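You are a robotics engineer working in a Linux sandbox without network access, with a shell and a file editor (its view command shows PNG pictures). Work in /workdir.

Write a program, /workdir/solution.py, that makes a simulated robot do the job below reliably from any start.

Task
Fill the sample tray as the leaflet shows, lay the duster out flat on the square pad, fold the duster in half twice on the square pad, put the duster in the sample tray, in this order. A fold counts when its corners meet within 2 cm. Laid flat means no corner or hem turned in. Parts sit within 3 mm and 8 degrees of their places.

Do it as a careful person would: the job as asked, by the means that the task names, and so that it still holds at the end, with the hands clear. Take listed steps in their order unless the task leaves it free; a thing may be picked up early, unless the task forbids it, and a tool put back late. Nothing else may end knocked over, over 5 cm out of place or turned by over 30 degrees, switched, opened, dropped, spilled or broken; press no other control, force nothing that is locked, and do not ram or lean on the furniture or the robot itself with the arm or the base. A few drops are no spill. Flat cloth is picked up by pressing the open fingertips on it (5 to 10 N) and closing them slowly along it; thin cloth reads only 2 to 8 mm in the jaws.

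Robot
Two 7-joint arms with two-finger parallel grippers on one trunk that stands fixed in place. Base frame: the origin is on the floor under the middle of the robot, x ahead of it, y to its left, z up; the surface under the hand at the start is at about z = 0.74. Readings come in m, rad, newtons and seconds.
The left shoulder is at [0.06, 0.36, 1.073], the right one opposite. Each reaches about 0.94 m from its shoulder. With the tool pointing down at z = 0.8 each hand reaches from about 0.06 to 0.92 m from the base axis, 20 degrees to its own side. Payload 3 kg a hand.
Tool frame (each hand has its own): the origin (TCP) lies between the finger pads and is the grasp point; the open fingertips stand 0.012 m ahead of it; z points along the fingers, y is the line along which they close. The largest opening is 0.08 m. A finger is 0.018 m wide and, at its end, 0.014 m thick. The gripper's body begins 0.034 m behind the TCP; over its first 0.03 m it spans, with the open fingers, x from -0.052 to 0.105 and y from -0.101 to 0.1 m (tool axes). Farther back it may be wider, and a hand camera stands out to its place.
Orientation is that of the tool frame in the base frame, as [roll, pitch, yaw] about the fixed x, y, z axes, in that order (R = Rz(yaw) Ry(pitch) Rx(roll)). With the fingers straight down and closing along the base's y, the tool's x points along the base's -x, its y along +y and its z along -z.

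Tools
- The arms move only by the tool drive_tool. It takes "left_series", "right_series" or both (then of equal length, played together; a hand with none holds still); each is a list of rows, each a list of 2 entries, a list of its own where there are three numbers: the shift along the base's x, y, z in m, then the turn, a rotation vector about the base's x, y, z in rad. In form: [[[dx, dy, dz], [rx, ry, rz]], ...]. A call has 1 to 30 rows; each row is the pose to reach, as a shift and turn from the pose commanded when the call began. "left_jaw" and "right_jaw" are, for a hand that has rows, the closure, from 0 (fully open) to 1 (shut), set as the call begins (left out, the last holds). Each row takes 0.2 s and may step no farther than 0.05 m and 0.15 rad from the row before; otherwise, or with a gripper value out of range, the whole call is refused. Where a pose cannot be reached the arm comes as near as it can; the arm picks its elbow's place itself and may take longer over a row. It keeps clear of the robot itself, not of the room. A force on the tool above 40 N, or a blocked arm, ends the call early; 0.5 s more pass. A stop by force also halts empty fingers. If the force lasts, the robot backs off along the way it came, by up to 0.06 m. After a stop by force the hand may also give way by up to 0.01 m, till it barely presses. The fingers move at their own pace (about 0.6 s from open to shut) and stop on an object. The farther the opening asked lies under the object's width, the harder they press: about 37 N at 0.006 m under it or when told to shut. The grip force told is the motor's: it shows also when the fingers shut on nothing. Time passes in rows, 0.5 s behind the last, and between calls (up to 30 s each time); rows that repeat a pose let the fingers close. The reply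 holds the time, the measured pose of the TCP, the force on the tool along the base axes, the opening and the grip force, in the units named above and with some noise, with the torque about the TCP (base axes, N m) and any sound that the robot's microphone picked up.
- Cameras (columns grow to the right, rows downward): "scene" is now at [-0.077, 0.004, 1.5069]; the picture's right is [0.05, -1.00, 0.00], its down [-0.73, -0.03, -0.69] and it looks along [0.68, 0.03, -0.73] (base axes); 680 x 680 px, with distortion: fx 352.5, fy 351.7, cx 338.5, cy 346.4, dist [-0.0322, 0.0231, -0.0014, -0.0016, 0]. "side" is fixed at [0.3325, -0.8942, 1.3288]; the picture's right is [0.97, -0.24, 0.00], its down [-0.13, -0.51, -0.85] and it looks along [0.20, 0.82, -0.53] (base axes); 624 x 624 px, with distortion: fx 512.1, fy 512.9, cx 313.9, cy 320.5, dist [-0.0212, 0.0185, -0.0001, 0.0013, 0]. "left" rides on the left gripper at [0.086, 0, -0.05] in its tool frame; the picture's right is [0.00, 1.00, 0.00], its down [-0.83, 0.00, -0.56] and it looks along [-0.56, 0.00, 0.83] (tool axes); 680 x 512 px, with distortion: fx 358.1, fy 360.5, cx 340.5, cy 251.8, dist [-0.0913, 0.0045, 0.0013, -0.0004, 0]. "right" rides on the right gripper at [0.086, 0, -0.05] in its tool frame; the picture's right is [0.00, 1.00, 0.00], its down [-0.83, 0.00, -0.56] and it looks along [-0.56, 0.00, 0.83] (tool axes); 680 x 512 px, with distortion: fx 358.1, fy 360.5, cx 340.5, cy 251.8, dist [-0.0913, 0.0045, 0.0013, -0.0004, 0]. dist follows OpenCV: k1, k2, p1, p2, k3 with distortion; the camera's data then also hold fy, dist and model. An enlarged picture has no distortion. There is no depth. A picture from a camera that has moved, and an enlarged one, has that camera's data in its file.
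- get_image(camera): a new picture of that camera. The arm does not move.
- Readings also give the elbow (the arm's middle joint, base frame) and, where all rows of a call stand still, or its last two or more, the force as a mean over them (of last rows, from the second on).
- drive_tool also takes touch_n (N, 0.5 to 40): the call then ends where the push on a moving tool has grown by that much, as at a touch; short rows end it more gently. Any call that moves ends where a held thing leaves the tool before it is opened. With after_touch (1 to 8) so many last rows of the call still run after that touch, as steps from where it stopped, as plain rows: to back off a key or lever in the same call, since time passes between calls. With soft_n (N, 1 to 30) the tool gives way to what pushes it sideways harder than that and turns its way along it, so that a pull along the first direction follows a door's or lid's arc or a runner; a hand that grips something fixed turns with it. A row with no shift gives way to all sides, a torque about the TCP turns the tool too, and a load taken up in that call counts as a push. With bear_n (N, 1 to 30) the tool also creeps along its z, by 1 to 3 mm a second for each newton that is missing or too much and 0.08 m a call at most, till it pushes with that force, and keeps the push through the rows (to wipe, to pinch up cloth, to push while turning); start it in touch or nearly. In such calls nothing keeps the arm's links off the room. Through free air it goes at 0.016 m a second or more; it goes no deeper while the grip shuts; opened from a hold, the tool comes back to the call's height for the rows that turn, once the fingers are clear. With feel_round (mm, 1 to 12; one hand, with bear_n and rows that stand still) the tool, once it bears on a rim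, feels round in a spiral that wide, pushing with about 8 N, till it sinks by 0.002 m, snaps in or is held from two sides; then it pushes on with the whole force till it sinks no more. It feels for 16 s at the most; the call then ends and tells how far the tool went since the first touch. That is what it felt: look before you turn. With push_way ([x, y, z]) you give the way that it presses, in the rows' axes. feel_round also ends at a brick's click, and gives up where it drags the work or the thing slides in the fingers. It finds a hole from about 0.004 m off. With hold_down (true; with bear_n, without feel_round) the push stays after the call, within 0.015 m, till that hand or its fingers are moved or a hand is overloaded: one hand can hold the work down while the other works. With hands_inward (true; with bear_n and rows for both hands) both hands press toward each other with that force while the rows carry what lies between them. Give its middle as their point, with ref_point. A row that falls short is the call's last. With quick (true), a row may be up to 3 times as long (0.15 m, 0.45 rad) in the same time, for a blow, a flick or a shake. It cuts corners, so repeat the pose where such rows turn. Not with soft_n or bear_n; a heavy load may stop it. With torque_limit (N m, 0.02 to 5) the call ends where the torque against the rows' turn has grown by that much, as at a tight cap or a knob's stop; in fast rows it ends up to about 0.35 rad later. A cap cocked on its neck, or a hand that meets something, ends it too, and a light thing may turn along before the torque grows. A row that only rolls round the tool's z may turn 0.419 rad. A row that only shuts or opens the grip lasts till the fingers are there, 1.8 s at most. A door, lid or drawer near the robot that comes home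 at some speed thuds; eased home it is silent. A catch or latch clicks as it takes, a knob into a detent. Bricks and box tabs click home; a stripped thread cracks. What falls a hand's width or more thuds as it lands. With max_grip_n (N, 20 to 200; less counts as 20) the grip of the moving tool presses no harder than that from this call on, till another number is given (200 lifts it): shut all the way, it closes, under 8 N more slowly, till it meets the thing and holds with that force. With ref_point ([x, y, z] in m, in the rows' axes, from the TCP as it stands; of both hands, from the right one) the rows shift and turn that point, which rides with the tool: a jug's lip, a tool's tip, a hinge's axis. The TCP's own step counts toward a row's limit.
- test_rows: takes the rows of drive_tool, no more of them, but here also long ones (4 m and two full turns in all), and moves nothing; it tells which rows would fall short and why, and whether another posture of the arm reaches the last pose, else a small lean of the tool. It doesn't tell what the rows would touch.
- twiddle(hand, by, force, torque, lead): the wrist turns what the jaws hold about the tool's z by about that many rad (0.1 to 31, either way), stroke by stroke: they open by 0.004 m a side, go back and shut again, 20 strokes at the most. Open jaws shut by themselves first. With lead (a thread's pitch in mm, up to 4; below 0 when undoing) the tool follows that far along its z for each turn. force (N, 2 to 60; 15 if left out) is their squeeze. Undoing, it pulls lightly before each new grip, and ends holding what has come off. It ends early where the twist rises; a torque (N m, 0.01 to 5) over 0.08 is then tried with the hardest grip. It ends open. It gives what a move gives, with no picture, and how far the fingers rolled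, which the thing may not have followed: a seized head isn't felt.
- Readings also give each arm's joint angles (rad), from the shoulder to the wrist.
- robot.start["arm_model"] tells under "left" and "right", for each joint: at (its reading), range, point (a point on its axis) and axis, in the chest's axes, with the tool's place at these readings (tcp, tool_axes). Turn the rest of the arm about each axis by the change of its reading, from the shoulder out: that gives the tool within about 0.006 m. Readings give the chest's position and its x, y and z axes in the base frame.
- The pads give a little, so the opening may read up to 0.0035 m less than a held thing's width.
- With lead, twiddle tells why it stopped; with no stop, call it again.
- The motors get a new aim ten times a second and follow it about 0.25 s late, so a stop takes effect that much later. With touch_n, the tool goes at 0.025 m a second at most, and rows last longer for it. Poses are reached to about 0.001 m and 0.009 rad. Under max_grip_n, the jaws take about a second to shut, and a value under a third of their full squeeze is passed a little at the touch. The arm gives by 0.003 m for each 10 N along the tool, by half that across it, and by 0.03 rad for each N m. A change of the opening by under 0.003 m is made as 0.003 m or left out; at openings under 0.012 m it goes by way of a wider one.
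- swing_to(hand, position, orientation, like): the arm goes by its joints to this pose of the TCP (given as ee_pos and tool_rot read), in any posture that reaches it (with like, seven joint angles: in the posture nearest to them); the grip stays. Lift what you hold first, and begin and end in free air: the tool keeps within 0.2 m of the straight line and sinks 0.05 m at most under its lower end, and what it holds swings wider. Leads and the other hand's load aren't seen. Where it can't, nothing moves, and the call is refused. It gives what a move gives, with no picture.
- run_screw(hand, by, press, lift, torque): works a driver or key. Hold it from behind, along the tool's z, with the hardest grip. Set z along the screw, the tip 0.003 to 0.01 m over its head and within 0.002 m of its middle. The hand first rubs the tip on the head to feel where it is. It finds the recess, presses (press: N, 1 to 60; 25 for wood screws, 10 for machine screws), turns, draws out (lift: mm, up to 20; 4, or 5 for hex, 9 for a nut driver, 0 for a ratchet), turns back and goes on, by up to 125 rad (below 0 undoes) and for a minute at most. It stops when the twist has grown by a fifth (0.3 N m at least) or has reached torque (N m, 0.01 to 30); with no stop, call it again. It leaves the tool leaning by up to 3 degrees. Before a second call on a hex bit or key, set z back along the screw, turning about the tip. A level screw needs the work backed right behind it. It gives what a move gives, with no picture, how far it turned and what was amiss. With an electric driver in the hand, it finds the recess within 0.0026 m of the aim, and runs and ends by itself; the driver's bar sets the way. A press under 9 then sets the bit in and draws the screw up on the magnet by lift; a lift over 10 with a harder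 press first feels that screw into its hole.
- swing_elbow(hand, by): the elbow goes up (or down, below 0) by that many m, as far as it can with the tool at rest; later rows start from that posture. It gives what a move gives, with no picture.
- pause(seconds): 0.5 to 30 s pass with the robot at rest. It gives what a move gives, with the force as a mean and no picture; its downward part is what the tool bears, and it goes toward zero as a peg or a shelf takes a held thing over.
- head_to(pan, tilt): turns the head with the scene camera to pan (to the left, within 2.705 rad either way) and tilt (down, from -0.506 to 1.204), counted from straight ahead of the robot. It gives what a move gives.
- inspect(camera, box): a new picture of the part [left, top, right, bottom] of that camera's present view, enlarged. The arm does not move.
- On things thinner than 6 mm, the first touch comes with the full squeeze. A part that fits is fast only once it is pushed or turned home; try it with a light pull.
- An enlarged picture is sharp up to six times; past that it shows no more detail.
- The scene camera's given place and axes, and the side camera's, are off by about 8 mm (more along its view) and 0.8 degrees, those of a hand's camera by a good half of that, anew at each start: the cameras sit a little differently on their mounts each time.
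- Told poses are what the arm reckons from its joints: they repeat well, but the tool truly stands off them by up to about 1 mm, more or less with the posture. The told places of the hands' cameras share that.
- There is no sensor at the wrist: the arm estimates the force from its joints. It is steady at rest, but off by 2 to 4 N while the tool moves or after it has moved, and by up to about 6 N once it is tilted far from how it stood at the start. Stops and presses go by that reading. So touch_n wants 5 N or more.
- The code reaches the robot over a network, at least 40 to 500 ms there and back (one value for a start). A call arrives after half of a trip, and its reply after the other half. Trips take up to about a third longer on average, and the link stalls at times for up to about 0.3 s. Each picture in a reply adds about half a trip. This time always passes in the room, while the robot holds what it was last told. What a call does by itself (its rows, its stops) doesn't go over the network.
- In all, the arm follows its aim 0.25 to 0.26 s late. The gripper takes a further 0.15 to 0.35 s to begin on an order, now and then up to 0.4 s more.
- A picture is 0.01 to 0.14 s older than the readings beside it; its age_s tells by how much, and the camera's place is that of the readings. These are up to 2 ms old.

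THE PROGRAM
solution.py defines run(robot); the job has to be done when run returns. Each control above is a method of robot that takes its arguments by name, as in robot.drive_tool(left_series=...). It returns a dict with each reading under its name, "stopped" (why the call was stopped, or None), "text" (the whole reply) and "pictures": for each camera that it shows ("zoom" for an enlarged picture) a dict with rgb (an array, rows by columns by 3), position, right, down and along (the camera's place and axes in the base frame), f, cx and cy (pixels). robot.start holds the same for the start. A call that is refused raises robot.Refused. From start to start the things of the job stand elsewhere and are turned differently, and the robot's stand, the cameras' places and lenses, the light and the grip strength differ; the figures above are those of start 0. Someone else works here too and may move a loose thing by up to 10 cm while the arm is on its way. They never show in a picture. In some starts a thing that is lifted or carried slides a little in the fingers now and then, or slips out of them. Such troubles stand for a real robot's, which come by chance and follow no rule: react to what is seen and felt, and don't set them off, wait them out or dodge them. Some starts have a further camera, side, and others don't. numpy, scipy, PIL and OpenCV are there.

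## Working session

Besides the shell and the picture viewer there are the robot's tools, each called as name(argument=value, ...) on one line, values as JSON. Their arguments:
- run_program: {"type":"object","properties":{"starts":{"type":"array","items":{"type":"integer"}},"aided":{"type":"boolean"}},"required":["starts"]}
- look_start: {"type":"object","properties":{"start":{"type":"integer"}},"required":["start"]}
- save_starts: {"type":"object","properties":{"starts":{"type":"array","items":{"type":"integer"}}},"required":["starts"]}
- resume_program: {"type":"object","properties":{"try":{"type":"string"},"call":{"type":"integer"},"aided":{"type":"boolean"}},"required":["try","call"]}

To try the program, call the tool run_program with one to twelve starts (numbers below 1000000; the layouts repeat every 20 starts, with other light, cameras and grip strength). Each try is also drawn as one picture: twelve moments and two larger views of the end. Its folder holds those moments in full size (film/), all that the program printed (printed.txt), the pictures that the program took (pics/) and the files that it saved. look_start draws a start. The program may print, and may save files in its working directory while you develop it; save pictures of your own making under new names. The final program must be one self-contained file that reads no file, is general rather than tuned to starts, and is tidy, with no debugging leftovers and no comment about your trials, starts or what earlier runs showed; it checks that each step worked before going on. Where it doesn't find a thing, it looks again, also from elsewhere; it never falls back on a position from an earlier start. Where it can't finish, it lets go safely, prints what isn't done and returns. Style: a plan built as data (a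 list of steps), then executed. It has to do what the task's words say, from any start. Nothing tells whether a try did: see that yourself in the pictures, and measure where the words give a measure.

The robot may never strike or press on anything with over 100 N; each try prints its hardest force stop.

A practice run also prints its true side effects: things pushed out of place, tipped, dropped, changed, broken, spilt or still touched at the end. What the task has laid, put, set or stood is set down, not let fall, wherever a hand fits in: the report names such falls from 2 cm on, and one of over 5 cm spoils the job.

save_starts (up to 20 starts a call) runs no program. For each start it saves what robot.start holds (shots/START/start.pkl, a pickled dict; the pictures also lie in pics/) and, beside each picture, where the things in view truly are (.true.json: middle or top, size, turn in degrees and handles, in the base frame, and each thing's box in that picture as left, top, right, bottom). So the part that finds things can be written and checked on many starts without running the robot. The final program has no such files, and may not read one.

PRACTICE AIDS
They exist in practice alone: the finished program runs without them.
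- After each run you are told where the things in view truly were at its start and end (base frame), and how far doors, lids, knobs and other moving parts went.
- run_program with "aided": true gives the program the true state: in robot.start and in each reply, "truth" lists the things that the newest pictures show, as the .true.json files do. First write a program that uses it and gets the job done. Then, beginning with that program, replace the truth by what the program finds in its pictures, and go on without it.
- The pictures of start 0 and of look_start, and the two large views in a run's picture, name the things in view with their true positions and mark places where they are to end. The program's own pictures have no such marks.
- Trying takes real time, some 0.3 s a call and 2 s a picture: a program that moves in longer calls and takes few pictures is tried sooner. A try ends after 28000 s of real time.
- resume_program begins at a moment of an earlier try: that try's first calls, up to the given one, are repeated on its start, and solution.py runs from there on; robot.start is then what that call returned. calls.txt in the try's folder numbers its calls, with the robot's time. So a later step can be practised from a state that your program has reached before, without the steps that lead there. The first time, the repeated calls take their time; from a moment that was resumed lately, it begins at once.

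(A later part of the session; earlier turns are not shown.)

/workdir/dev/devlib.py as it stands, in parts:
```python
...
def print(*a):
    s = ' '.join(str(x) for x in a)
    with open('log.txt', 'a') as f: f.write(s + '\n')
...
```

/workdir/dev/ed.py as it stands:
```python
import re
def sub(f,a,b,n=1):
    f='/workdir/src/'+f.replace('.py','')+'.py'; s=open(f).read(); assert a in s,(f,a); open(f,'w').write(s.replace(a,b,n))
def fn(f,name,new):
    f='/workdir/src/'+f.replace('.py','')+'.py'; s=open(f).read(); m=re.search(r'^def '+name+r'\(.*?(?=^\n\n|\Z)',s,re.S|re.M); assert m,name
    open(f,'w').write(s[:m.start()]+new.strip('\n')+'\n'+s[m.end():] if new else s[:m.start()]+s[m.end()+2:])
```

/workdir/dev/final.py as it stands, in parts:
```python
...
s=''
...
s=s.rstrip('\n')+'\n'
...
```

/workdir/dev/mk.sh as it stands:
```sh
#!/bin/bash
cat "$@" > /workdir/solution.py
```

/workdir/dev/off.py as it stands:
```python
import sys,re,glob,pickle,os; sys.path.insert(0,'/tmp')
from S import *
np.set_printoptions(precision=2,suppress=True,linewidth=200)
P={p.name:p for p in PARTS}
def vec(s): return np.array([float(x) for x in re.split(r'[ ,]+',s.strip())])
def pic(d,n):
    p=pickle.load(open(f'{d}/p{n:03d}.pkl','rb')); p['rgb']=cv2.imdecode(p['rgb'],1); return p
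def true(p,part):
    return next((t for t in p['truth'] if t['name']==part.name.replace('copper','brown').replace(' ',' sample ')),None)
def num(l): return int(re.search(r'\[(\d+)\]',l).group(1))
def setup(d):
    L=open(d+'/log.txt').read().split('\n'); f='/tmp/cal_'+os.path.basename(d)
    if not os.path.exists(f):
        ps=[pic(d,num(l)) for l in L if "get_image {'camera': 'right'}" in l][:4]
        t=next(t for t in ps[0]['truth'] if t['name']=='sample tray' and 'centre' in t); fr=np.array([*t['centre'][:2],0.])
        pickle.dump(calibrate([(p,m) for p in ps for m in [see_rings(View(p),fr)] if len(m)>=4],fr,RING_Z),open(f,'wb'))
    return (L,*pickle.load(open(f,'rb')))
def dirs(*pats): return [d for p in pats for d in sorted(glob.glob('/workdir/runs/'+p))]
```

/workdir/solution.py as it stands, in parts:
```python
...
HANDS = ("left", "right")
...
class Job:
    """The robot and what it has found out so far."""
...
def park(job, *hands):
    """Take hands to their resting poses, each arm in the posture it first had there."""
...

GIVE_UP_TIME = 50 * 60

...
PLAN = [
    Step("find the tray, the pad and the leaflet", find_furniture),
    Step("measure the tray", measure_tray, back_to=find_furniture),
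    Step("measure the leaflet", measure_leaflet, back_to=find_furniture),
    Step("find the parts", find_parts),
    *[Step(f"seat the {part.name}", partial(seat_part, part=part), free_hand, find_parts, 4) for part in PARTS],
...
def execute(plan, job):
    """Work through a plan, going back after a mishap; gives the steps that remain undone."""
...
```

View /workdir/view/a.png

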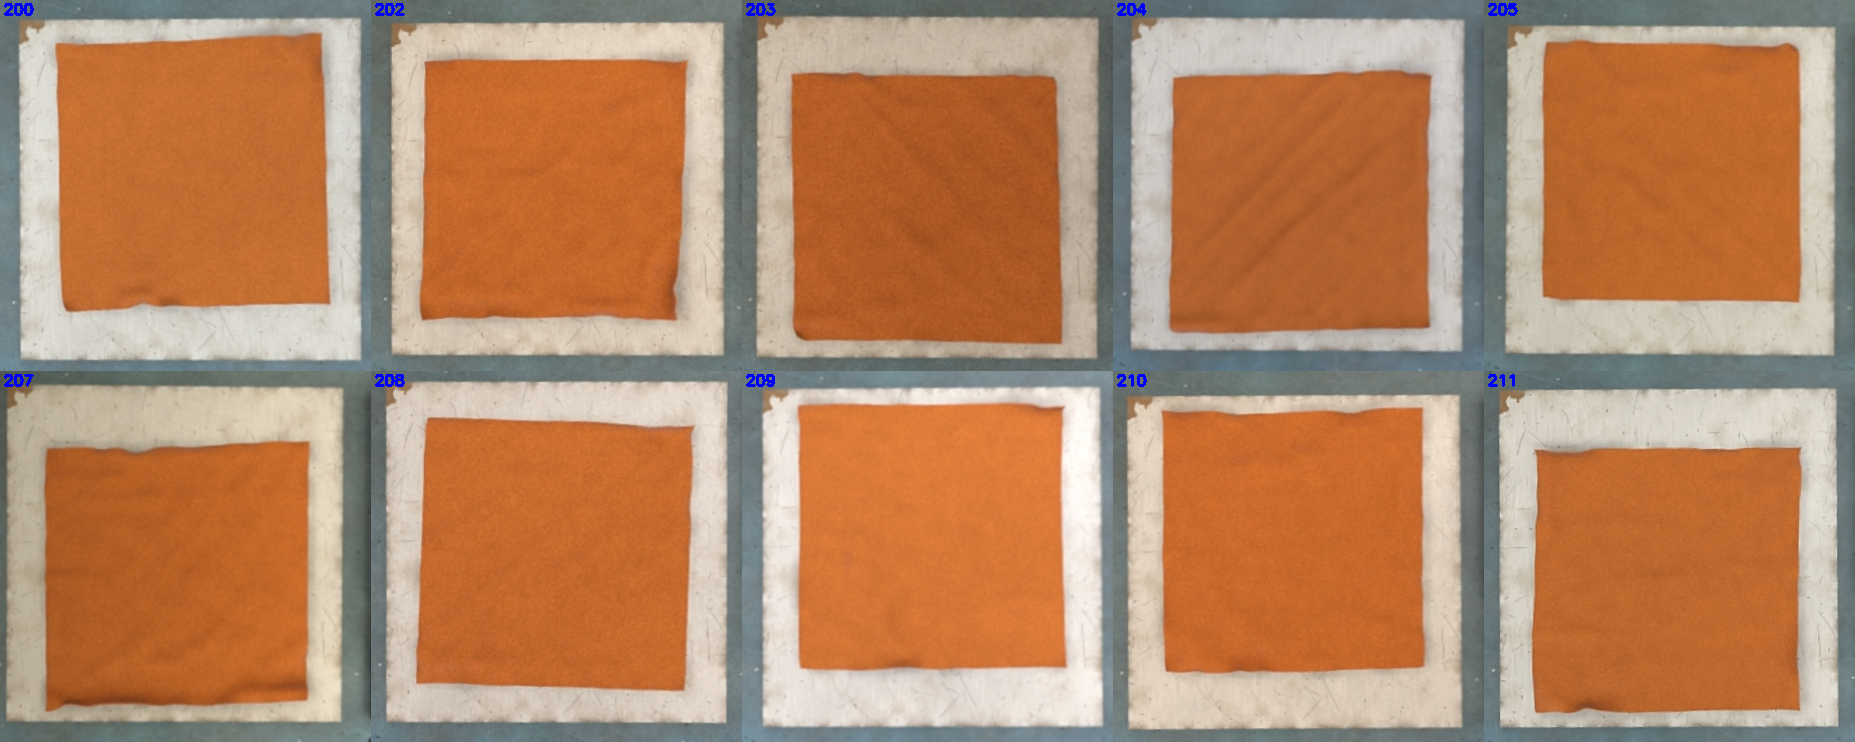

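View /workdir/view/b.png

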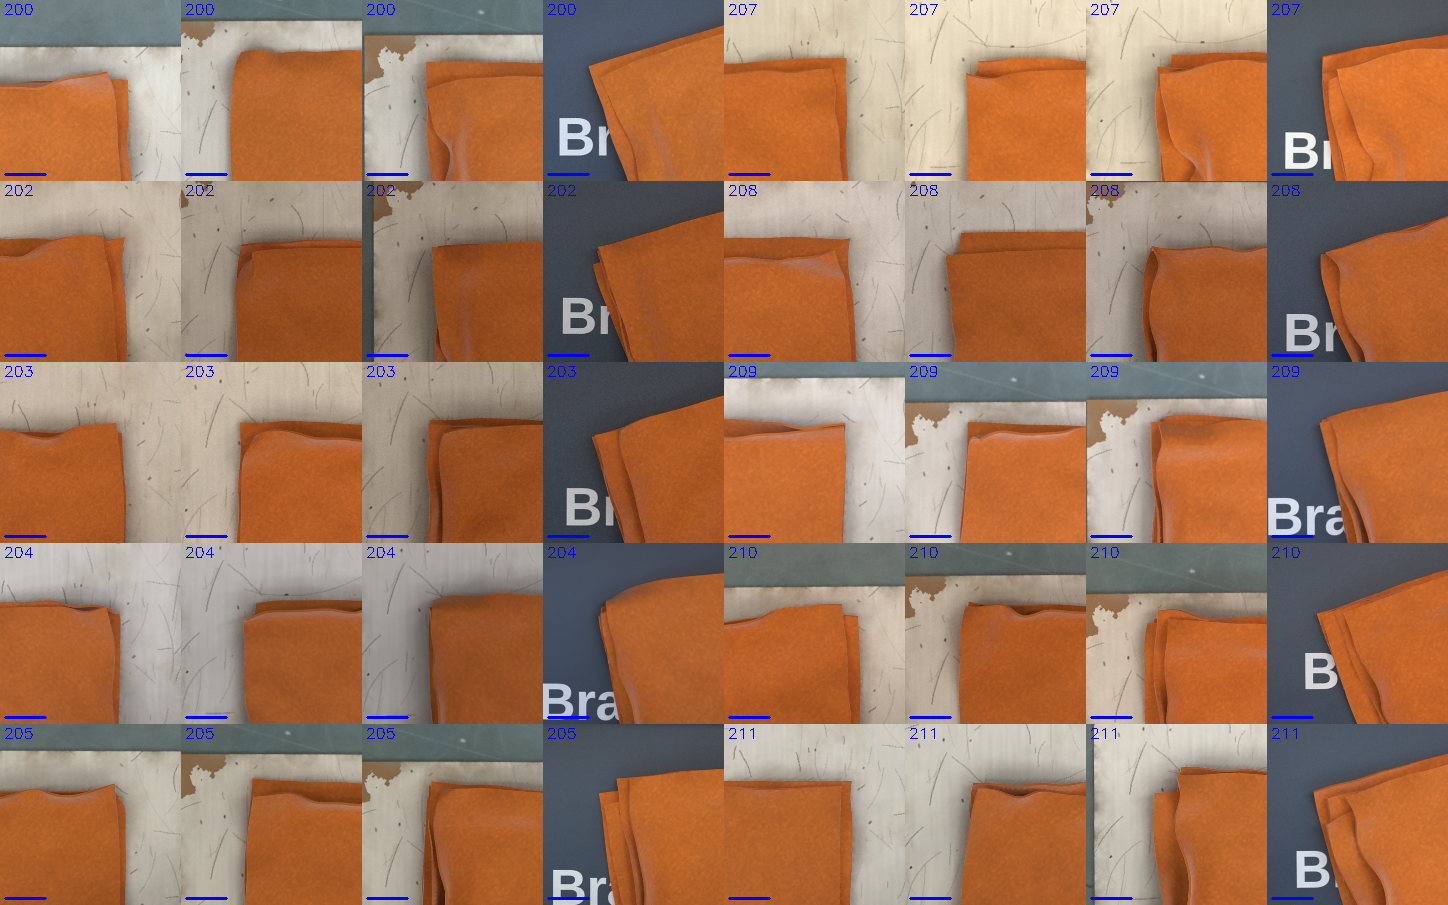

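```bash
cd /workdir/dev; python3 - <<'E'
from ed import *
sub('g_cloth','GIVE_UP_TIME = 50 * 60','GIVE_UP_TIME = 2 * 60 * 60')
E
python3 final.py /workdir/dev/final_1425.py | head -2 | cut -c1-60; diff final_1135.py final_1425.py
cat > e22.py <<'E'
old_pad=measure_pad
def pad2(job): old_pad(job); print('frames',job.tray,job.pad,job.leaflet,job.body.camera_error)
@dev
def practice(robot):
    global CAP; CAP=4200
    job=Job(robot)
    undone=execute([s._replace(action=pad2) if s.action is old_pad else s for s in PLAN],job); print('NOTE undone',[s.name for s in undone]); park(job,*HANDS)
def run(robot):
    practice(robot)
    raise RuntimeError('end of practice build')
E
cd /workdir; dev/mk.sh src/*.py dev/devlib.py dev/e22.py; python3 -c "import ast;ast.parse(open('solution.py').read())"
```

```text
2076 lines; ['self.readings = dict(robot.start)', 'self.pict
1618c1618
< GIVE_UP_TIME = 50 * 60
---
> GIVE_UP_TIME = 2 * 60 * 60
```

run_program(starts=[212,213,214,215,216,217,218,219], aided=true)

```text
start 212: the program crashed; ended at 2038 s after 1076 calls; force stops 7, the hardest at 40 N; side effects: st cloth is still touched; picture: runs/073_start212/film.png
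truly, at the start (base frame, m): gold sample reflector middle [0.33, -0.466, 0.754], turned 28.0 degrees; white sample reflector middle [0.524, -0.461, 0.754], turned 90.0 degrees; silver sample reflector middle [0.418, -0.404, 0.754], turned 172.0 degrees; brown sample reflector middle [0.505, -0.546, 0.754], turned -101.0 degrees; black sample reflector middle [0.709, -0.289, 0.754], turned 60.0 degrees; blue sample lens middle [0.662, -0.546, 0.751], turned 137.0 degrees; pink sample lens middle [0.398, -0.53, 0.751], turned -84.0 degrees; red sample lens middle [0.45, -0.573, 0.751], turned 79.0 degrees; purple sample lens middle [0.704, -0.38, 0.751], turned -137.0 degrees; yellow sample lens middle [0.516, -0.394, 0.751], turned 78.0 degrees; green sample lens middle [0.591, -0.492, 0.751], turned 159.0 degrees; duster middle [0.535, 0.419, 0.757], its own corners [[0.532, 0.492, 0.741], [0.479, 0.433, 0.741], [0.588, 0.346, 0.742], [0.61, 0.508, 0.742]], 35% lying open; square pad top [0.5, 0.125, 0.742], turned -90.0 degrees; sample tray top [0.567, -0.21, 0.745], turned -90.0 degrees; sample tray middle [0.5, -0.21, 0.754], turned -90.0 degrees; sample tray leaflet middle [0.858, -0.215, 0.873], turned -87.0 degrees
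truly, at the end (base frame, m): gold sample reflector middle [0.425, -0.158, 0.759], turned -2.0 degrees; white sample reflector middle [0.424, -0.262, 0.759], turned 90.0 degrees; silver sample reflector middle [0.424, -0.106, 0.759], turned 172.0 degrees; brown sample reflector middle [0.424, -0.313, 0.759], turned -102.0 degrees; black sample reflector middle [0.425, -0.21, 0.759], turned 135.0 degrees; blue sample lens middle [0.366, -0.231, 0.756], turned 136.0 degrees; pink sample lens middle [0.366, -0.276, 0.756], turned -83.0 degrees; red sample lens middle [0.366, -0.1, 0.756], turned 78.0 degrees; purple sample lens middle [0.365, -0.319, 0.756], turned -77.0 degrees; yellow sample lens middle [0.365, -0.144, 0.756], turned 77.0 degrees; green sample lens middle [0.366, -0.188, 0.756], turned 160.0 degrees; duster middle [0.587, 0.127, 0.747], its own corners [[0.656, 0.255, 0.743], [0.644, -0.003, 0.746], [0.65, 0.001, 0.748], [0.646, 0.255, 0.753]], 48% lying open; square pad top [0.5, 0.125, 0.742], turned -90.0 degrees; sample tray top [0.567, -0.21, 0.745], turned -90.0 degrees; sample tray middle [0.501, -0.21, 0.754], turned -90.0 degrees; sample tray leaflet middle [0.858, -0.215, 0.873], turned -87.0 degrees
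EXC ^^^^^^^^^^^^^^
  File "solution.py", line 216, in call
    reply = getattr(self.robot, control)(**arguments)
  File "solution.py", line 2114, in g
    if time.time()-_T0>CAP: raise SystemError('real time cap')
                            ^^^^^^^^^^^^^^^^^^^^^^^^^^^^^^^^^^
SystemError: real time cap

Traceback (most recent call last):
  File "solution.py", line 2168, in run
    raise RuntimeError('end of practice build')
RuntimeError: end of practice build

start 213: the program crashed; ended at 993 s after 592 calls; force stops 0; side effects: none; picture: runs/073_start213/film.png
truly, at the start (base frame, m): gold sample reflector middle [0.465, -0.304, 0.754], turned 103.0 degrees; white sample reflector middle [0.679, -0.359, 0.754], turned -10.0 degrees; silver sample reflector middle [0.539, -0.424, 0.754], turned -81.0 degrees; brown sample reflector middle [0.734, -0.429, 0.754], turned 148.0 degrees; black sample reflector middle [0.632, -0.454, 0.754], turned 172.0 degrees; blue sample lens middle [0.423, -0.377, 0.751], turned 22.0 degrees; pink sample lens middle [0.527, -0.485, 0.751], turned 3.0 degrees; red sample lens middle [0.43, -0.483, 0.751], turned -92.0 degrees; purple sample lens middle [0.815, -0.26, 0.751], turned 72.0 degrees; yellow sample lens middle [0.745, -0.353, 0.751], turned -120.0 degrees; green sample lens middle [0.537, -0.306, 0.751], turned -25.0 degrees; duster middle [0.65, 0.514, 0.756], its own corners [[0.545, 0.549, 0.741], [0.579, 0.503, 0.741], [0.739, 0.455, 0.741], [0.69, 0.639, 0.741]], 40% lying open; square pad top [0.6, 0.225, 0.742], turned -90.0 degrees; sample tray top [0.667, -0.11, 0.745], turned -90.0 degrees; sample tray middle [0.6, -0.11, 0.754], turned -90.0 degrees
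truly, at the end (base frame, m): gold sample reflector middle [0.524, -0.057, 0.759], turned 104.0 degrees; white sample reflector middle [0.525, -0.161, 0.759], turned -10.0 degrees; silver sample reflector middle [0.524, -0.005, 0.759], turned -82.0 degrees; brown sample reflector middle [0.524, -0.214, 0.759], turned 148.0 degrees; black sample reflector middle [0.524, -0.11, 0.759], turned 172.0 degrees; blue sample lens middle [0.466, -0.132, 0.756], turned 21.0 degrees; pink sample lens middle [0.465, -0.176, 0.756], turned 3.0 degrees; red sample lens middle [0.465, 0.0, 0.756], turned -92.0 degrees; purple sample lens middle [0.465, -0.22, 0.756], turned 165.0 degrees; yellow sample lens middle [0.465, -0.044, 0.756], turned -121.0 degrees; green sample lens middle [0.464, -0.088, 0.756], turned -25.0 degrees; duster middle [0.666, -0.127, 0.751], its own corners [[0.711, -0.053, 0.755], [0.704, -0.057, 0.748], [0.713, -0.049, 0.754], [0.699, -0.069, 0.753]], 25% lying open; square pad top [0.6, 0.225, 0.742], turned -90.0 degrees; sample tray top [0.667, -0.11, 0.745], turned -90.0 degrees
Traceback (most recent call last):
  File "solution.py", line 2168, in run
    raise RuntimeError('end of practice build')
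RuntimeError: end of practice build

start 214: the program crashed; ended at 709 s after 428 calls; force stops 2, the hardest at 40 N; side effects: none; picture: runs/073_start214/film.png
truly, at the start (base frame, m): gold sample reflector middle [0.594, -0.419, 0.754], turned -114.0 degrees; white sample reflector middle [0.703, -0.455, 0.754], turned -63.0 degrees; silver sample reflector middle [0.5, -0.56, 0.754], turned 140.0 degrees; brown sample reflector middle [0.744, -0.55, 0.754], turned -41.0 degrees; black sample reflector middle [0.751, -0.336, 0.754], turned 169.0 degrees; blue sample lens middle [0.786, -0.45, 0.751], turned -107.0 degrees; pink sample lens middle [0.663, -0.395, 0.751], turned 80.0 degrees; red sample lens middle [0.534, -0.382, 0.751], turned 130.0 degrees; purple sample lens middle [0.547, -0.491, 0.751], turned 95.0 degrees; yellow sample lens middle [0.477, -0.448, 0.751], turned -175.0 degrees; green sample lens middle [0.444, -0.367, 0.751], turned 24.0 degrees; duster middle [0.681, 0.441, 0.756], its own corners [[0.646, 0.509, 0.741], [0.619, 0.435, 0.742], [0.748, 0.372, 0.741], [0.767, 0.538, 0.745]], 35% lying open; square pad top [0.6, 0.175, 0.742], turned -90.0 degrees; sample tray top [0.667, -0.16, 0.745], turned -90.0 degrees; sample tray middle [0.6, -0.16, 0.754], turned -90.0 degrees
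truly, at the end (base frame, m): gold sample reflector middle [0.524, -0.108, 0.759], turned -106.0 degrees; white sample reflector middle [0.524, -0.211, 0.759], turned -63.0 degrees; silver sample reflector middle [0.524, -0.055, 0.759], turned 140.0 degrees; brown sample reflector middle [0.524, -0.264, 0.759], turned -41.0 degrees; black sample reflector middle [0.524, -0.159, 0.759], turned 168.0 degrees; blue sample lens middle [0.465, -0.182, 0.756], turned -92.0 degrees; pink sample lens middle [0.465, -0.226, 0.756], turned 78.0 degrees; red sample lens middle [0.464, -0.049, 0.756], turned 131.0 degrees; purple sample lens middle [0.465, -0.269, 0.756], turned 95.0 degrees; yellow sample lens middle [0.465, -0.094, 0.756], turned -174.0 degrees; green sample lens middle [0.465, -0.138, 0.756], turned 23.0 degrees; duster middle [0.668, -0.18, 0.75], its own corners [[0.72, -0.104, 0.748], [0.711, -0.105, 0.75], [0.719, -0.106, 0.749], [0.727, -0.116, 0.752]], 25% lying open; square pad top [0.6, 0.175, 0.742], turned -90.0 degrees; sample tray top [0.667, -0.16, 0.745], turned -90.0 degrees; strap box middle [0.4, 0.905, 0.751], turned -95.0 degrees; folded blue t-shirt middle [0.648, 0.823, 0.769], turned -89.0 degrees
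Traceback (most recent call last):
  File "solution.py", line 2168, in run
    raise RuntimeError('end of practice build')
RuntimeError: end of practice build

start 215: the program crashed; ended at 2060 s after 1207 calls; force stops 9, the hardest at 40 N; side effects: st cloth is still touched; picture: runs/073_start215/film.png
truly, at the start (base frame, m): gold sample reflector middle [0.305, -0.511, 0.754], turned -112.0 degrees; white sample reflector middle [0.658, -0.481, 0.754], turned 69.0 degrees; silver sample reflector middle [0.303, -0.367, 0.754], turned -156.0 degrees; brown sample reflector middle [0.47, -0.422, 0.754], turned 136.0 degrees; black sample reflector middle [0.552, -0.384, 0.754], turned -141.0 degrees; blue sample lens middle [0.472, -0.504, 0.751], turned 141.0 degrees; pink sample lens middle [0.666, -0.418, 0.751], turned -154.0 degrees; red sample lens middle [0.387, -0.391, 0.751], turned 149.0 degrees; purple sample lens middle [0.447, -0.331, 0.751], turned 2.0 degrees; yellow sample lens middle [0.296, -0.426, 0.751], turned -89.0 degrees; green sample lens middle [0.539, -0.485, 0.751], turned 77.0 degrees; duster middle [0.515, 0.45, 0.754], its own corners [[0.459, 0.517, 0.741], [0.453, 0.434, 0.741], [0.586, 0.379, 0.742], [0.603, 0.549, 0.741]], 40% lying open; square pad top [0.45, 0.175, 0.742], turned -90.0 degrees; sample tray top [0.517, -0.16, 0.745], turned -90.0 degrees; sample tray leaflet middle [0.8, -0.211, 0.873], turned -90.0 degrees; sample tray middle [0.45, -0.16, 0.754], turned -90.0 degrees
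truly, at the end (base frame, m): gold sample reflector middle [0.375, -0.108, 0.759], turned -142.0 degrees; white sample reflector middle [0.374, -0.212, 0.759], turned 84.0 degrees; silver sample reflector middle [0.375, -0.057, 0.759], turned -97.0 degrees; brown sample reflector middle [0.374, -0.264, 0.759], turned 136.0 degrees; black sample reflector middle [0.375, -0.16, 0.759], turned -141.0 degrees; blue sample lens middle [0.316, -0.182, 0.756], turned 141.0 degrees; pink sample lens middle [0.315, -0.226, 0.756], turned -124.0 degrees; red sample lens middle [0.316, -0.05, 0.756], turned 149.0 degrees; purple sample lens middle [0.316, -0.269, 0.756], turned -43.0 degrees; yellow sample lens middle [0.316, -0.093, 0.756], turned -149.0 degrees; green sample lens middle [0.315, -0.137, 0.756], turned 76.0 degrees; duster middle [0.609, 0.275, 0.748], its own corners [[0.707, 0.426, 0.77], [0.522, 0.295, 0.756], [0.592, 0.085, 0.758], [0.516, 0.292, 0.748]], 45% lying open; square pad top [0.45, 0.175, 0.742], turned -90.0 degrees; sample tray top [0.517, -0.16, 0.745], turned -90.0 degrees
EXC ^^^^^^^^^^^^^^
  File "solution.py", line 216, in call
    reply = getattr(self.robot, control)(**arguments)
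  File "solution.py", line 2114, in g
    if time.time()-_T0>CAP: raise SystemError('real time cap')
                            ^^^^^^^^^^^^^^^^^^^^^^^^^^^^^^^^^^
SystemError: real time cap

Traceback (most recent call last):
  File "solution.py", line 2168, in run
    raise RuntimeError('end of practice build')
RuntimeError: end of practice build

start 216: the program crashed; ended at 417 s after 295 calls; force stops 0; side effects: none; picture: runs/073_start216/film.png
truly, at the start (base frame, m): gold sample reflector middle [0.387, -0.466, 0.754], turned -158.0 degrees; white sample reflector middle [0.498, -0.457, 0.754], turned 97.0 degrees; silver sample reflector middle [0.441, -0.605, 0.754], turned 123.0 degrees; brown sample reflector middle [0.752, -0.435, 0.754], turned 164.0 degrees; black sample reflector middle [0.529, -0.636, 0.754], turned -19.0 degrees; blue sample lens middle [0.45, -0.515, 0.751], turned -108.0 degrees; pink sample lens middle [0.656, -0.464, 0.751], turned -37.0 degrees; red sample lens middle [0.618, -0.607, 0.751], turned -51.0 degrees; purple sample lens middle [0.553, -0.491, 0.751], turned -179.0 degrees; yellow sample lens middle [0.776, -0.488, 0.751], turned 3.0 degrees; green sample lens middle [0.79, -0.549, 0.751], turned -151.0 degrees; duster middle [0.636, 0.357, 0.753], its own corners [[0.561, 0.407, 0.741], [0.57, 0.332, 0.741], [0.725, 0.305, 0.741], [0.746, 0.436, 0.741]], 36% lying open; square pad top [0.55, 0.075, 0.742], turned -90.0 degrees; sample tray top [0.616, -0.26, 0.745], turned -90.0 degrees
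truly, at the end (base frame, m): gold sample reflector middle [0.475, -0.207, 0.759], turned -170.0 degrees; white sample reflector middle [0.474, -0.312, 0.759], turned 100.0 degrees; silver sample reflector middle [0.473, -0.156, 0.759], turned 123.0 degrees; brown sample reflector middle [0.474, -0.364, 0.759], turned -114.0 degrees; black sample reflector middle [0.474, -0.261, 0.759], turned -18.0 degrees; blue sample lens middle [0.415, -0.283, 0.756], turned -108.0 degrees; pink sample lens middle [0.414, -0.326, 0.756], turned -37.0 degrees; red sample lens middle [0.556, -0.535, 0.751], turned 17.0 degrees; purple sample lens middle [0.415, -0.37, 0.756], turned -179.0 degrees; yellow sample lens middle [0.415, -0.194, 0.756], turned 83.0 degrees; green sample lens middle [0.415, -0.239, 0.756], turned -151.0 degrees; duster middle [0.636, 0.357, 0.753], its own corners [[0.561, 0.407, 0.741], [0.57, 0.332, 0.741], [0.725, 0.305, 0.741], [0.746, 0.436, 0.741]], 36% lying open; square pad top [0.55, 0.075, 0.742], turned -90.0 degrees; sample tray top [0.617, -0.26, 0.745], turned -90.0 degrees; strap box middle [0.35, 0.805, 0.751], turned -95.0 degrees; folded blue t-shirt middle [0.599, 0.723, 0.769], turned -89.0 degrees
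Traceback (most recent call last):
  File "solution.py", line 2168, in run
    raise RuntimeError('end of practice build')
RuntimeError: end of practice build

start 217: the program crashed; ended at 1405 s after 746 calls; force stops 1, the hardest at 40 N; side effects: none; picture: runs/073_start217/film.png
truly, at the start (base frame, m): gold sample reflector middle [0.554, -0.485, 0.754], turned -42.0 degrees; white sample reflector middle [0.438, -0.549, 0.754], turned 140.0 degrees; silver sample reflector middle [0.664, -0.494, 0.754], turned 148.0 degrees; brown sample reflector middle [0.568, -0.356, 0.754], turned -128.0 degrees; black sample reflector middle [0.479, -0.437, 0.754], turned -28.0 degrees; blue sample lens middle [0.64, -0.408, 0.751], turned -105.0 degrees; pink sample lens middle [0.413, -0.421, 0.751], turned 152.0 degrees; red sample lens middle [0.728, -0.428, 0.751], turned -11.0 degrees; purple sample lens middle [0.836, -0.42, 0.751], turned 28.0 degrees; yellow sample lens middle [0.727, -0.378, 0.751], turned 78.0 degrees; green sample lens middle [0.674, -0.337, 0.751], turned 156.0 degrees; duster middle [0.593, 0.453, 0.756], its own corners [[0.508, 0.518, 0.741], [0.534, 0.448, 0.742], [0.67, 0.359, 0.741], [0.666, 0.563, 0.741]], 36% lying open; square pad top [0.55, 0.175, 0.742], turned -90.0 degrees; sample tray top [0.617, -0.16, 0.745], turned -90.0 degrees; sample tray middle [0.55, -0.16, 0.754], turned -90.0 degrees; sample tray leaflet middle [0.887, -0.148, 0.873], turned -91.0 degrees
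truly, at the end (base frame, m): gold sample reflector middle [0.474, -0.108, 0.759], turned -42.0 degrees; white sample reflector middle [0.474, -0.212, 0.759], turned 140.0 degrees; silver sample reflector middle [0.474, -0.056, 0.759], turned 148.0 degrees; brown sample reflector middle [0.474, -0.264, 0.759], turned -128.0 degrees; black sample reflector middle [0.475, -0.159, 0.759], turned -28.0 degrees; blue sample lens middle [0.415, -0.182, 0.756], turned -105.0 degrees; pink sample lens middle [0.415, -0.226, 0.756], turned 152.0 degrees; red sample lens middle [0.416, -0.05, 0.756], turned -12.0 degrees; purple sample lens middle [0.415, -0.269, 0.756], turned 28.0 degrees; yellow sample lens middle [0.415, -0.094, 0.756], turned 107.0 degrees; green sample lens middle [0.415, -0.138, 0.756], turned 156.0 degrees; duster middle [0.617, -0.178, 0.751], its own corners [[0.656, -0.1, 0.754], [0.664, -0.106, 0.747], [0.664, -0.106, 0.749], [0.664, -0.097, 0.752]], 25% lying open; square pad top [0.55, 0.175, 0.742], turned -90.0 degrees; sample tray top [0.617, -0.16, 0.745], turned -90.0 degrees; folded blue t-shirt middle [0.598, 0.823, 0.769], turned -89.0 degrees; strap box middle [0.35, 0.905, 0.751], turned -95.0 degrees
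Traceback (most recent call last):
  File "solution.py", line 2168, in run
    raise RuntimeError('end of practice build')
RuntimeError: end of practice build

start 218: the program crashed; ended at 743 s after 488 calls; force stops 1, the hardest at 40 N; side effects: none; picture: runs/073_start218/film.png
truly, at the start (base frame, m): gold sample reflector middle [0.439, -0.37, 0.754], turned -171.0 degrees; white sample reflector middle [0.654, -0.461, 0.754], turned -2.0 degrees; silver sample reflector middle [0.748, -0.429, 0.754], turned 1.0 degrees; brown sample reflector middle [0.443, -0.453, 0.754], turned -119.0 degrees; black sample reflector middle [0.84, -0.473, 0.754], turned 156.0 degrees; blue sample lens middle [0.703, -0.335, 0.751], turned -85.0 degrees; pink sample lens middle [0.446, -0.524, 0.751], turned 167.0 degrees; red sample lens middle [0.695, -0.402, 0.751], turned -179.0 degrees; purple sample lens middle [0.586, -0.501, 0.751], turned -89.0 degrees; yellow sample lens middle [0.623, -0.348, 0.751], turned 114.0 degrees; green sample lens middle [0.761, -0.48, 0.751], turned 8.0 degrees; duster middle [0.561, 0.469, 0.754], its own corners [[0.496, 0.54, 0.741], [0.491, 0.46, 0.741], [0.647, 0.394, 0.742], [0.665, 0.535, 0.742]], 40% lying open; square pad top [0.6, 0.175, 0.742], turned -90.0 degrees; sample tray top [0.667, -0.16, 0.745], turned -90.0 degrees; sample tray middle [0.6, -0.16, 0.754], turned -90.0 degrees
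truly, at the end (base frame, m): gold sample reflector middle [0.524, -0.107, 0.759], turned -171.0 degrees; white sample reflector middle [0.525, -0.211, 0.759], turned -1.0 degrees; silver sample reflector middle [0.524, -0.056, 0.759], turned 1.0 degrees; brown sample reflector middle [0.524, -0.264, 0.759], turned -119.0 degrees; black sample reflector middle [0.524, -0.16, 0.759], turned -163.0 degrees; blue sample lens middle [0.466, -0.182, 0.756], turned -84.0 degrees; pink sample lens middle [0.465, -0.226, 0.756], turned 166.0 degrees; red sample lens middle [0.465, -0.05, 0.756], turned -179.0 degrees; purple sample lens middle [0.465, -0.27, 0.756], turned -89.0 degrees; yellow sample lens middle [0.466, -0.094, 0.756], turned 114.0 degrees; green sample lens middle [0.465, -0.138, 0.756], turned 9.0 degrees; duster middle [0.673, -0.181, 0.75], its own corners [[0.715, -0.105, 0.748], [0.72, -0.108, 0.746], [0.722, -0.103, 0.752], [0.723, -0.104, 0.751]], 26% lying open; square pad top [0.6, 0.175, 0.742], turned -90.0 degrees; sample tray top [0.667, -0.16, 0.745], turned -90.0 degrees; strap box middle [0.4, 0.905, 0.751], turned -95.0 degrees; folded blue t-shirt middle [0.648, 0.823, 0.769], turned -89.0 degrees
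Traceback (most recent call last):
  File "solution.py", line 2168, in run
    raise RuntimeError('end of practice build')
RuntimeError: end of practice build

start 219: the program crashed; ended at 2022 s after 927 calls; force stops 0; side effects: st cloth is still touched; picture: runs/073_start219/film.png
truly, at the start (base frame, m): gold sample reflector middle [0.607, -0.455, 0.754], turned -90.0 degrees; white sample reflector middle [0.55, -0.35, 0.754], turned -48.0 degrees; silver sample reflector middle [0.519, -0.434, 0.754], turned -143.0 degrees; brown sample reflector middle [0.797, -0.454, 0.754], turned -145.0 degrees; black sample reflector middle [0.531, -0.515, 0.754], turned -80.0 degrees; blue sample lens middle [0.386, -0.399, 0.751], turned -58.0 degrees; pink sample lens middle [0.67, -0.345, 0.751], turned 151.0 degrees; red sample lens middle [0.374, -0.346, 0.751], turned 48.0 degrees; purple sample lens middle [0.464, -0.426, 0.751], turned -180.0 degrees; yellow sample lens middle [0.411, -0.48, 0.751], turned -9.0 degrees; green sample lens middle [0.6, -0.518, 0.751], turned -7.0 degrees; duster middle [0.532, 0.485, 0.755], its own corners [[0.465, 0.575, 0.741], [0.469, 0.479, 0.741], [0.619, 0.42, 0.741], [0.648, 0.525, 0.741]], 35% lying open; square pad top [0.5, 0.175, 0.742], turned -90.0 degrees; sample tray top [0.567, -0.16, 0.745], turned -90.0 degrees; sample tray middle [0.5, -0.16, 0.754], turned -90.0 degrees
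truly, at the end (base frame, m): gold sample reflector middle [0.425, -0.108, 0.759], turned -91.0 degrees; white sample reflector middle [0.425, -0.211, 0.759], turned -48.0 degrees; silver sample reflector middle [0.425, -0.056, 0.759], turned -143.0 degrees; brown sample reflector middle [0.425, -0.264, 0.759], turned -145.0 degrees; black sample reflector middle [0.424, -0.159, 0.759], turned -80.0 degrees; blue sample lens middle [0.365, -0.182, 0.756], turned -57.0 degrees; pink sample lens middle [0.365, -0.226, 0.756], turned 151.0 degrees; red sample lens middle [0.366, -0.05, 0.756], turned 48.0 degrees; purple sample lens middle [0.365, -0.27, 0.756], turned -179.0 degrees; yellow sample lens middle [0.365, -0.095, 0.756], turned -10.0 degrees; green sample lens middle [0.365, -0.139, 0.756], turned -7.0 degrees; duster middle [0.56, 0.208, 0.744], its own corners [[0.69, 0.079, 0.75], [0.672, 0.326, 0.747], [0.432, 0.336, 0.748], [0.429, 0.072, 0.743]], 95% lying open; square pad top [0.5, 0.175, 0.742], turned -90.0 degrees; sample tray top [0.567, -0.16, 0.745], turned -90.0 degrees; sample tray middle [0.5, -0.16, 0.754], turned -90.0 degrees
EXC ^^^^^^^^^^^^^^
  File "solution.py", line 216, in call
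    reply = getattr(self.robot, control)(**arguments)
  File "solution.py", line 2114, in g
    if time.time()-_T0>CAP: raise SystemError('real time cap')
                            ^^^^^^^^^^^^^^^^^^^^^^^^^^^^^^^^^^
SystemError: real time cap

Traceback (most recent call last):
  File "solution.py", line 2168, in run
    raise RuntimeError('end of practice build')
RuntimeError: end of practice build
```

```bash
cd /workdir; cp dev/final_1425.py solution.py; cd dev; cat ../src/*.py > /tmp/S.py; python3 hist.py '073*' | cut -c1-420; echo; sed -n '/STEP seat the red/,$p' ../runs/073_start216/log.txt | cut -c1-210 | head -120
```

```text
73_start212: 
   LAY@195.34 T.35.45 L.43 T.26.46 L.92 ic.94 cl.94.96 F1@354 gap[17,14]/15,8 <the corners are 17 mm apar> sk(l6:2.2 r6:1.6) sk(l7:2.0) 
   LAY@406.54 T.51 L.91 cl.94.96 F1@476 gap[18,17]/18,14 <the corners are 18 mm apar> sk(l6:1.6 r6:2.2) sk(r7:2.0) 
   LAY@532.96 ic.96 F1@559 gap[13,17]/12,28 F2@597 gap[28]/24 <the corners are 28 mm apar> 
   LAY@629.24 T.19.45 T.38.45 T.18.43 L.44 T.26.43.35 T.20.44 L.85 cl.88.92 ic.94 cs.93.94 bl.94 bs.94 L.93 ic.94 cl.95.95 F1@1032 gap[9,12]/6,11 F2@1068 END 1076
73_start213: 
   LAY@207.38 T!pinc.45 L.49 T.36.35.47 T.50 T.32.43 L.72 L.89.90 cl.90.93 ic.94 bl.93 cl.94.95 F1@494 gap[16,4]/14,7 F2@530 gap[10]/18 STOW@562 gap[16]/24 END 592
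73_start214: 
   LAY@203.34 T.32.45.50 T.53 L.92 ic.94.96 F1@327 gap[9,9]/7,10 F2@364 gap[14]/12 STOW@397 gap[17]/19 END 428
73_start215: 
   LAY@214.40 T.54 L.95 cl.96.97 bl.97 F1@295 gap[5,14]/1,12 F2@331 <it does not lie folded on > 
   LAY@362.25 T.21.47 L.93.95 cl.95.96 bl.97 F1@469 gap[5,9]/5,6 F2@504 gap[19]/16 <the corners are 19 mm apar> 
   LAY@539.25 T.23.34.37.37 T.44!pinc.41 L.41 T.21.40.64 L.90.92 ic.93 cl.95.96 bl.96 cl.96.96 bl.96 L.95 cl.95.96 ic.96 bl.97.97 F1@897 gap[11,17]/11,13 <the corners are 17 mm apar> sk(l6:3.1 r6:2.4) sk(l7:2.4 r7:2.4) sk(l7:3.1 r7:2.4) sk(l8:3.1 r8:2.0) 
   LAY@961.35 T.39.55 L!dust.42 T.36.62 L.95.96 F1@1098 <it does not lie folded on > 
   LAY@1128.49 T.26!pinc.28 T.29.45 L END 1207
73_start216: <the hand cannot get over i> <the fingers missed it.> <the fingers missed it.> <the fingers missed it.> END 295
73_start217: 
   LAY@198.34 T.35 T.22.44 L.81 L.89 cl.92.94 cs.94.95 bl.95 ic.94 bs.94 L.95 cl.94.95 F1@415 gap[14,6]/14,4 F2@452 gap[24]/22 <the corners are 24 mm apar> 
   LAY@485.25 T.24.31.27.27 T.29.39 L.71 L.93 ic.94 cl.95.96 F1@644 gap[10,3]/15,0 F2@681 gap[18]/15 STOW@714 gap[6]/10 END 746
73_start218: <it does not go into its ho> 
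   LAY@278.39 T.44 L.45 T.49 L.92 cl.94.96 F1@387 gap[15,9]/7,7 F2@424 gap[13]/15 STOW@456 gap[2]/8 END 488
73_start219: 
   LAY@198.34 T.28!pinc.29 T.22.36 L.59 T.35 T!dust.17 T.30.45 L.67 L.94 ic.95 cl.95.97 F1@446 gap[17,5]/17,3 <the corners are 17 mm apar> sk(l6:2.4 r6:2.4) sk(l7:2.4 r7:2.4) sk(l7:2.4 r7:2.2) sk(l8:2.4 r8:2.2) <the upper half cannot be p> 
   LAY@506.47 T.34.38.48 L.91 cl.93.94 ic.94 bl.95 F1@634 <it does not lie folded on > 
   LAY@664.48 T.33.39!dust.17 T.36.34.31.31 T.28.28.39 T.36 T.54 L.92 ic.93 END 927

STEP seat the red lens 228
At 307 s: seat the red lens.
   [229] t=308.6 drive_tool {} Rx1 [0.4153, -0.195, 0.8192] F[1.6, 1.3, -0.3] o=0.0333/0.1
   [230] t=312.3 drive_tool {'right_jaw': 0.0} Rx11 [0.6155, -0.6039, 0.8134] F[0.3, 1.1, -1.0] o=0.0801/0.0
   [231] t=312.3 get_image {'camera': 'right'}
   [232] t=315.1 drive_tool {'right_jaw': 0.515} Rx3 [0.6179, -0.6067, 0.7898] F[1.3, 0.6, 1.7] o=0.0386/0.1
   [233] t=317.1 drive_tool {'touch_n': 7} Rx1 [0.6171, -0.6065, 0.7625] F[2.8, 1.8, 0.6] o=0.0386/0.1
   [234] t=318.5 drive_tool {'right_jaw': 1.0} Rx1 [0.617, -0.6066, 0.7625] F[2.7, 1.6, 0.5] o=0.0252/33.2
   [235] t=319.8 drive_tool {} Rx3 [0.6168, -0.6061, 0.8064] F[0.8, 0.3, -1.9] o=0.0252/32.8
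   [236] t=321.8 drive_tool {} Rx12 [0.5394, -0.4312, 0.8062] F[1.4, 0.0, 1.1] o=0.0/25.5 stopped in row 5 (right hand): the held thing left the tool
Could not seat the red lens: the hand cannot get over its hole.
   [237] t=322.9 drive_tool {} Rx2 [0.5388, -0.4314, 0.8593] F[1.0, 1.0, -0.1] o=0.0/25.9
   [238] t=326.4 drive_tool {'right_jaw': 0.0} Rx14 [0.4406, -0.2583, 0.9287] F[-0.6, 1.2, 1.5] o=0.0801/0.1
   [239] t=326.4 get_image {'camera': 'right'}
  NOTE tray [ 0.5496 -0.2586 -0.0008] [(0.2, 0.93), (0.0, 0.98), (0.5, 0.69), (0.2, 0.98), (0.2, 0.94), (0.0, 0.97), (0.2, 0.98), (0.0, 0.98), (0.1, 0.98), (0.1, 0.99), (0.1, 0.99)]
STEP find the parts 239
At 326 s: find the parts.
   [240] t=329.0 drive_tool {'right_jaw': 0.0} Rx7 [0.4602, -0.54, 0.9545] F[2.5, 0.8, -0.9] o=0.0801/0.0
   [241] t=329.0 get_image {'camera': 'right'}
   [242] t=331.2 drive_tool {'right_jaw': 0.0} Rx5 [0.6478, -0.5474, 0.9533] F[1.6, 0.1, -0.4] o=0.0801/0.1
   [243] t=331.2 get_image {'camera': 'right'}
   [244] t=333.4 drive_tool {'right_jaw': 0.0} Rx5 [0.7361, -0.3795, 0.9782] F[0.5, 0.1, -0.5] o=0.0801/0.0
   [245] t=333.4 get_image {'camera': 'right'}
STEP seat the copper reflector 245
At 333 s: seat the copper reflector.
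STEP seat the white reflector 245
At 333 s: seat the white reflector.
STEP seat the black reflector 245
At 333 s: seat the black reflector.
STEP seat the gold reflector 245
At 333 s: seat the gold reflector.
STEP seat the silver reflector 245
At 333 s: seat the silver reflector.
STEP seat the purple lens 245
At 333 s: seat the purple lens.
STEP seat the pink lens 245
At 333 s: seat the pink lens.
STEP seat the blue lens 245
At 333 s: seat the blue lens.
STEP seat the green lens 245
At 333 s: seat the green lens.
STEP seat the yellow lens 245
At 333 s: seat the yellow lens.
STEP seat the red lens 245
At 333 s: seat the red lens.
   [246] t=336.0 drive_tool {'right_jaw': 0.0} Rx6 [0.5822, -0.5344, 0.9075] F[1.7, 1.1, -1.4] o=0.0801/0.1
   [247] t=336.0 inspect {'camera': 'right', 'box': [242, 174, 446, 328]}
  NOTE fallen [ 0.5553 -0.5347  0.754 ] [0. 0.]
   [248] t=340.2 drive_tool {'right_jaw': 0.0} Rx14 [0.556, -0.5339, 0.8129] F[0.6, 0.3, -0.5] o=0.0801/0.0
   [249] t=340.2 get_image {'camera': 'right'}
   [250] t=342.3 drive_tool {'right_jaw': 0.515} Rx3 [0.5546, -0.5399, 0.7899] F[2.6, 1.6, 1.1] o=0.0389/0.1
   [251] t=344.1 drive_tool {'touch_n': 7} Rx1 [0.5551, -0.5392, 0.7625] F[0.7, 2.2, -1.1] o=0.0389/0.0
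   [252] t=345.4 drive_tool {'right_jaw': 1.0} Rx1 [0.555, -0.5389, 0.7643] F[0.0, 1.8, 3.9] o=0.0165/32.7
   [253] t=347.1 drive_tool {'right_jaw': 0.577} Rx1 [0.5549, -0.5389, 0.7643] F[1.1, 1.5, -1.0] o=0.0336/0.1
   [254] t=348.5 drive_tool {} Rx3 [0.5551, -0.5385, 0.806] F[1.5, 0.8, -2.4] o=0.0336/0.1
Could not seat the red lens: the fingers missed it.
   [255] t=349.5 drive_tool {} Rx2 [0.5549, -0.5393, 0.8596] F[2.0, 1.2, -1.3] o=0.0336/0.0
   [256] t=353.0 drive_tool {'right_jaw': 0.0} Rx14 [0.4404, -0.2585, 0.9281] F[2.1, -0.1, -1.2] o=0.0798/0.0
   [257] t=353.0 get_image {'camera': 'right'}
  NOTE tray [ 0.55   -0.2593 -0.0023] [(0.1, 0.93), (0.0, 0.98), (0.4, 0.69), (0.2, 0.98), (0.0, 0.94), (0.0, 0.97), (0.2, 0.98), (0.0, 0.98), (0.1, 0.98), (0.1, 0.99), (0.1, 0.99)]
STEP find the parts 257
At 353 s: find the parts.
   [258] t=355.7 drive_tool {'right_jaw': 0.0} Rx7 [0.4599, -0.5393, 0.9555] F[0.2, 1.3, -0.6] o=0.0798/0.0
   [259] t=355.7 get_image {'camera': 'right'}
   [260] t=358.0 drive_tool {'right_jaw': 0.0} Rx5 [0.6483, -0.5487, 0.9528] F[1.3, 2.0, 0.0] o=0.0798/0.1
   [261] t=358.0 get_image {'camera': 'right'}
   [262] t=360.2 drive_tool {'right_jaw': 0.0} Rx5 [0.7358, -0.3811, 0.9777] F[0.7, 1.5, -1.5] o=0.0798/0.0
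   [263] t=360.2 get_image {'camera': 'right'}
STEP seat the copper reflector 263
At 360 s: seat the copper reflector.
STEP seat the white reflector 263
At 360 s: seat the white reflector.
STEP seat the black reflector 263
At 360 s: seat the black reflector.
STEP seat the gold reflector 263
At 360 s: seat the gold reflector.
STEP seat the silver reflector 263
At 360 s: seat the silver reflector.
STEP seat the purple lens 263
At 360 s: seat the purple lens.
STEP seat the pink lens 263
At 360 s: seat the pink lens.
STEP seat the blue lens 263
At 360 s: seat the blue lens.
STEP seat the green lens 263
At 360 s: seat the green lens.
STEP seat the yellow lens 263
At 360 s: seat the yellow lens.
STEP seat the red lens 263
At 360 s: seat the red lens.
   [264] t=362.7 drive_tool {'right_jaw': 0.0} Rx6 [0.5818, -0.5331, 0.9084] F[1.1, 1.0, 0.1] o=0.0798/0.1
   [265] t=362.7 inspect {'camera': 'right', 'box': [241, 174, 444, 326]}
  NOTE fallen [ 0.5544 -0.5346  0.754 ] [0. 0.]
   [266] t=366.9 drive_tool {'right_jaw': 0.0} Rx14 [0.5547, -0.5349, 0.8121] F[1.0, 1.5, 0.4] o=0.0798/0.2
   [267] t=366.9 get_image {'camera': 'right'}
   [268] t=369.1 drive_tool {'right_jaw': 0.515} Rx3 [0.554, -0.5412, 0.7904] F[2.3, -0.1, 1.6] o=0.0386/0.0
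   [269] t=370.9 drive_tool {'touch_n': 7} Rx1 [0.5555, -0.5414, 0.7629] F[0.8, 1.2, -0.5] o=0.0386/0.1
   [270] t=372.2 drive_tool {'right_jaw': 1.0} Rx1 [0.5552, -0.5409, 0.7639] F[-0.8, 0.7, 3.9] o=0.0165/32.9
   [271] t=373.5 drive_tool {'right_jaw': 0.577} Rx1 [0.5555, -0.5409, 0.7625] F[0.1, 0.7, -0.3] o=0.0336/0.1
   [272] t=374.8 drive_tool {} Rx3 [0.5554, -0.5409, 0.8054] F[1.3, 0.6, -0.5] o=0.0336/0.1
Could not seat the red lens: the fingers missed it.
   [273] t=375.8 drive_tool {} Rx2 [0.5556, -0.5404, 0.8606] F[0.9, -0.2, -2.1] o=0.0336/0.0
   [274] t=379.3 drive_tool {'right_jaw': 0.0} Rx14 [0.4405, -0.2597, 0.9275] F[1.8, -0.2, -0.6] o=0.0798/0.1
   [275] t=379.3 get_image {'camera': 'right'}
  NOTE tray [ 0.5493 -0.2589 -0.0012] [(0.1, 0.93), (0.1, 0.97), (0.4, 0.68), (0.3, 0.97), (0.1, 0.94), (0.2, 0.97), (0.2, 0.98), (0.0, 0.98), (0.1, 0.98), (0.2, 0.99), (0.1, 0.99)]
STEP find the parts 275
At 379 s: find the parts.
   [276] t=382.7 drive_tool {'right_jaw': 0.0} Rx7 [0.4592, -0.5375, 0.9548] F[1.4, 0.7, -1.9] o=0.0798/0.1
   [277] t=382.7 get_image {'camera': 'right'}
   [278] t=385.1 drive_tool {'right_jaw': 0.0} Rx5 [0.6474, -0.5483, 0.9534] F[1.0, 1.9, 0.4] o=0.0798/0.1
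   [279] t=385.1 get_image {'camera': 'right'}
   [280] t=387.4 drive_tool {'right_jaw': 0.0} Rx5 [0.7348, -0.3802, 0.9782] F[0.5, 0.6, -0.8] o=0.0798/0.0
   [281] t=387.4 get_image {'camera': 'right'}
STEP seat the copper reflector 281
At 387 s: seat the copper reflector.
STEP seat the white reflector 281
At 387 s: seat the white reflector.
STEP seat the black reflector 281
At 387 s: seat the black reflector.
STEP seat the gold reflector 281
```

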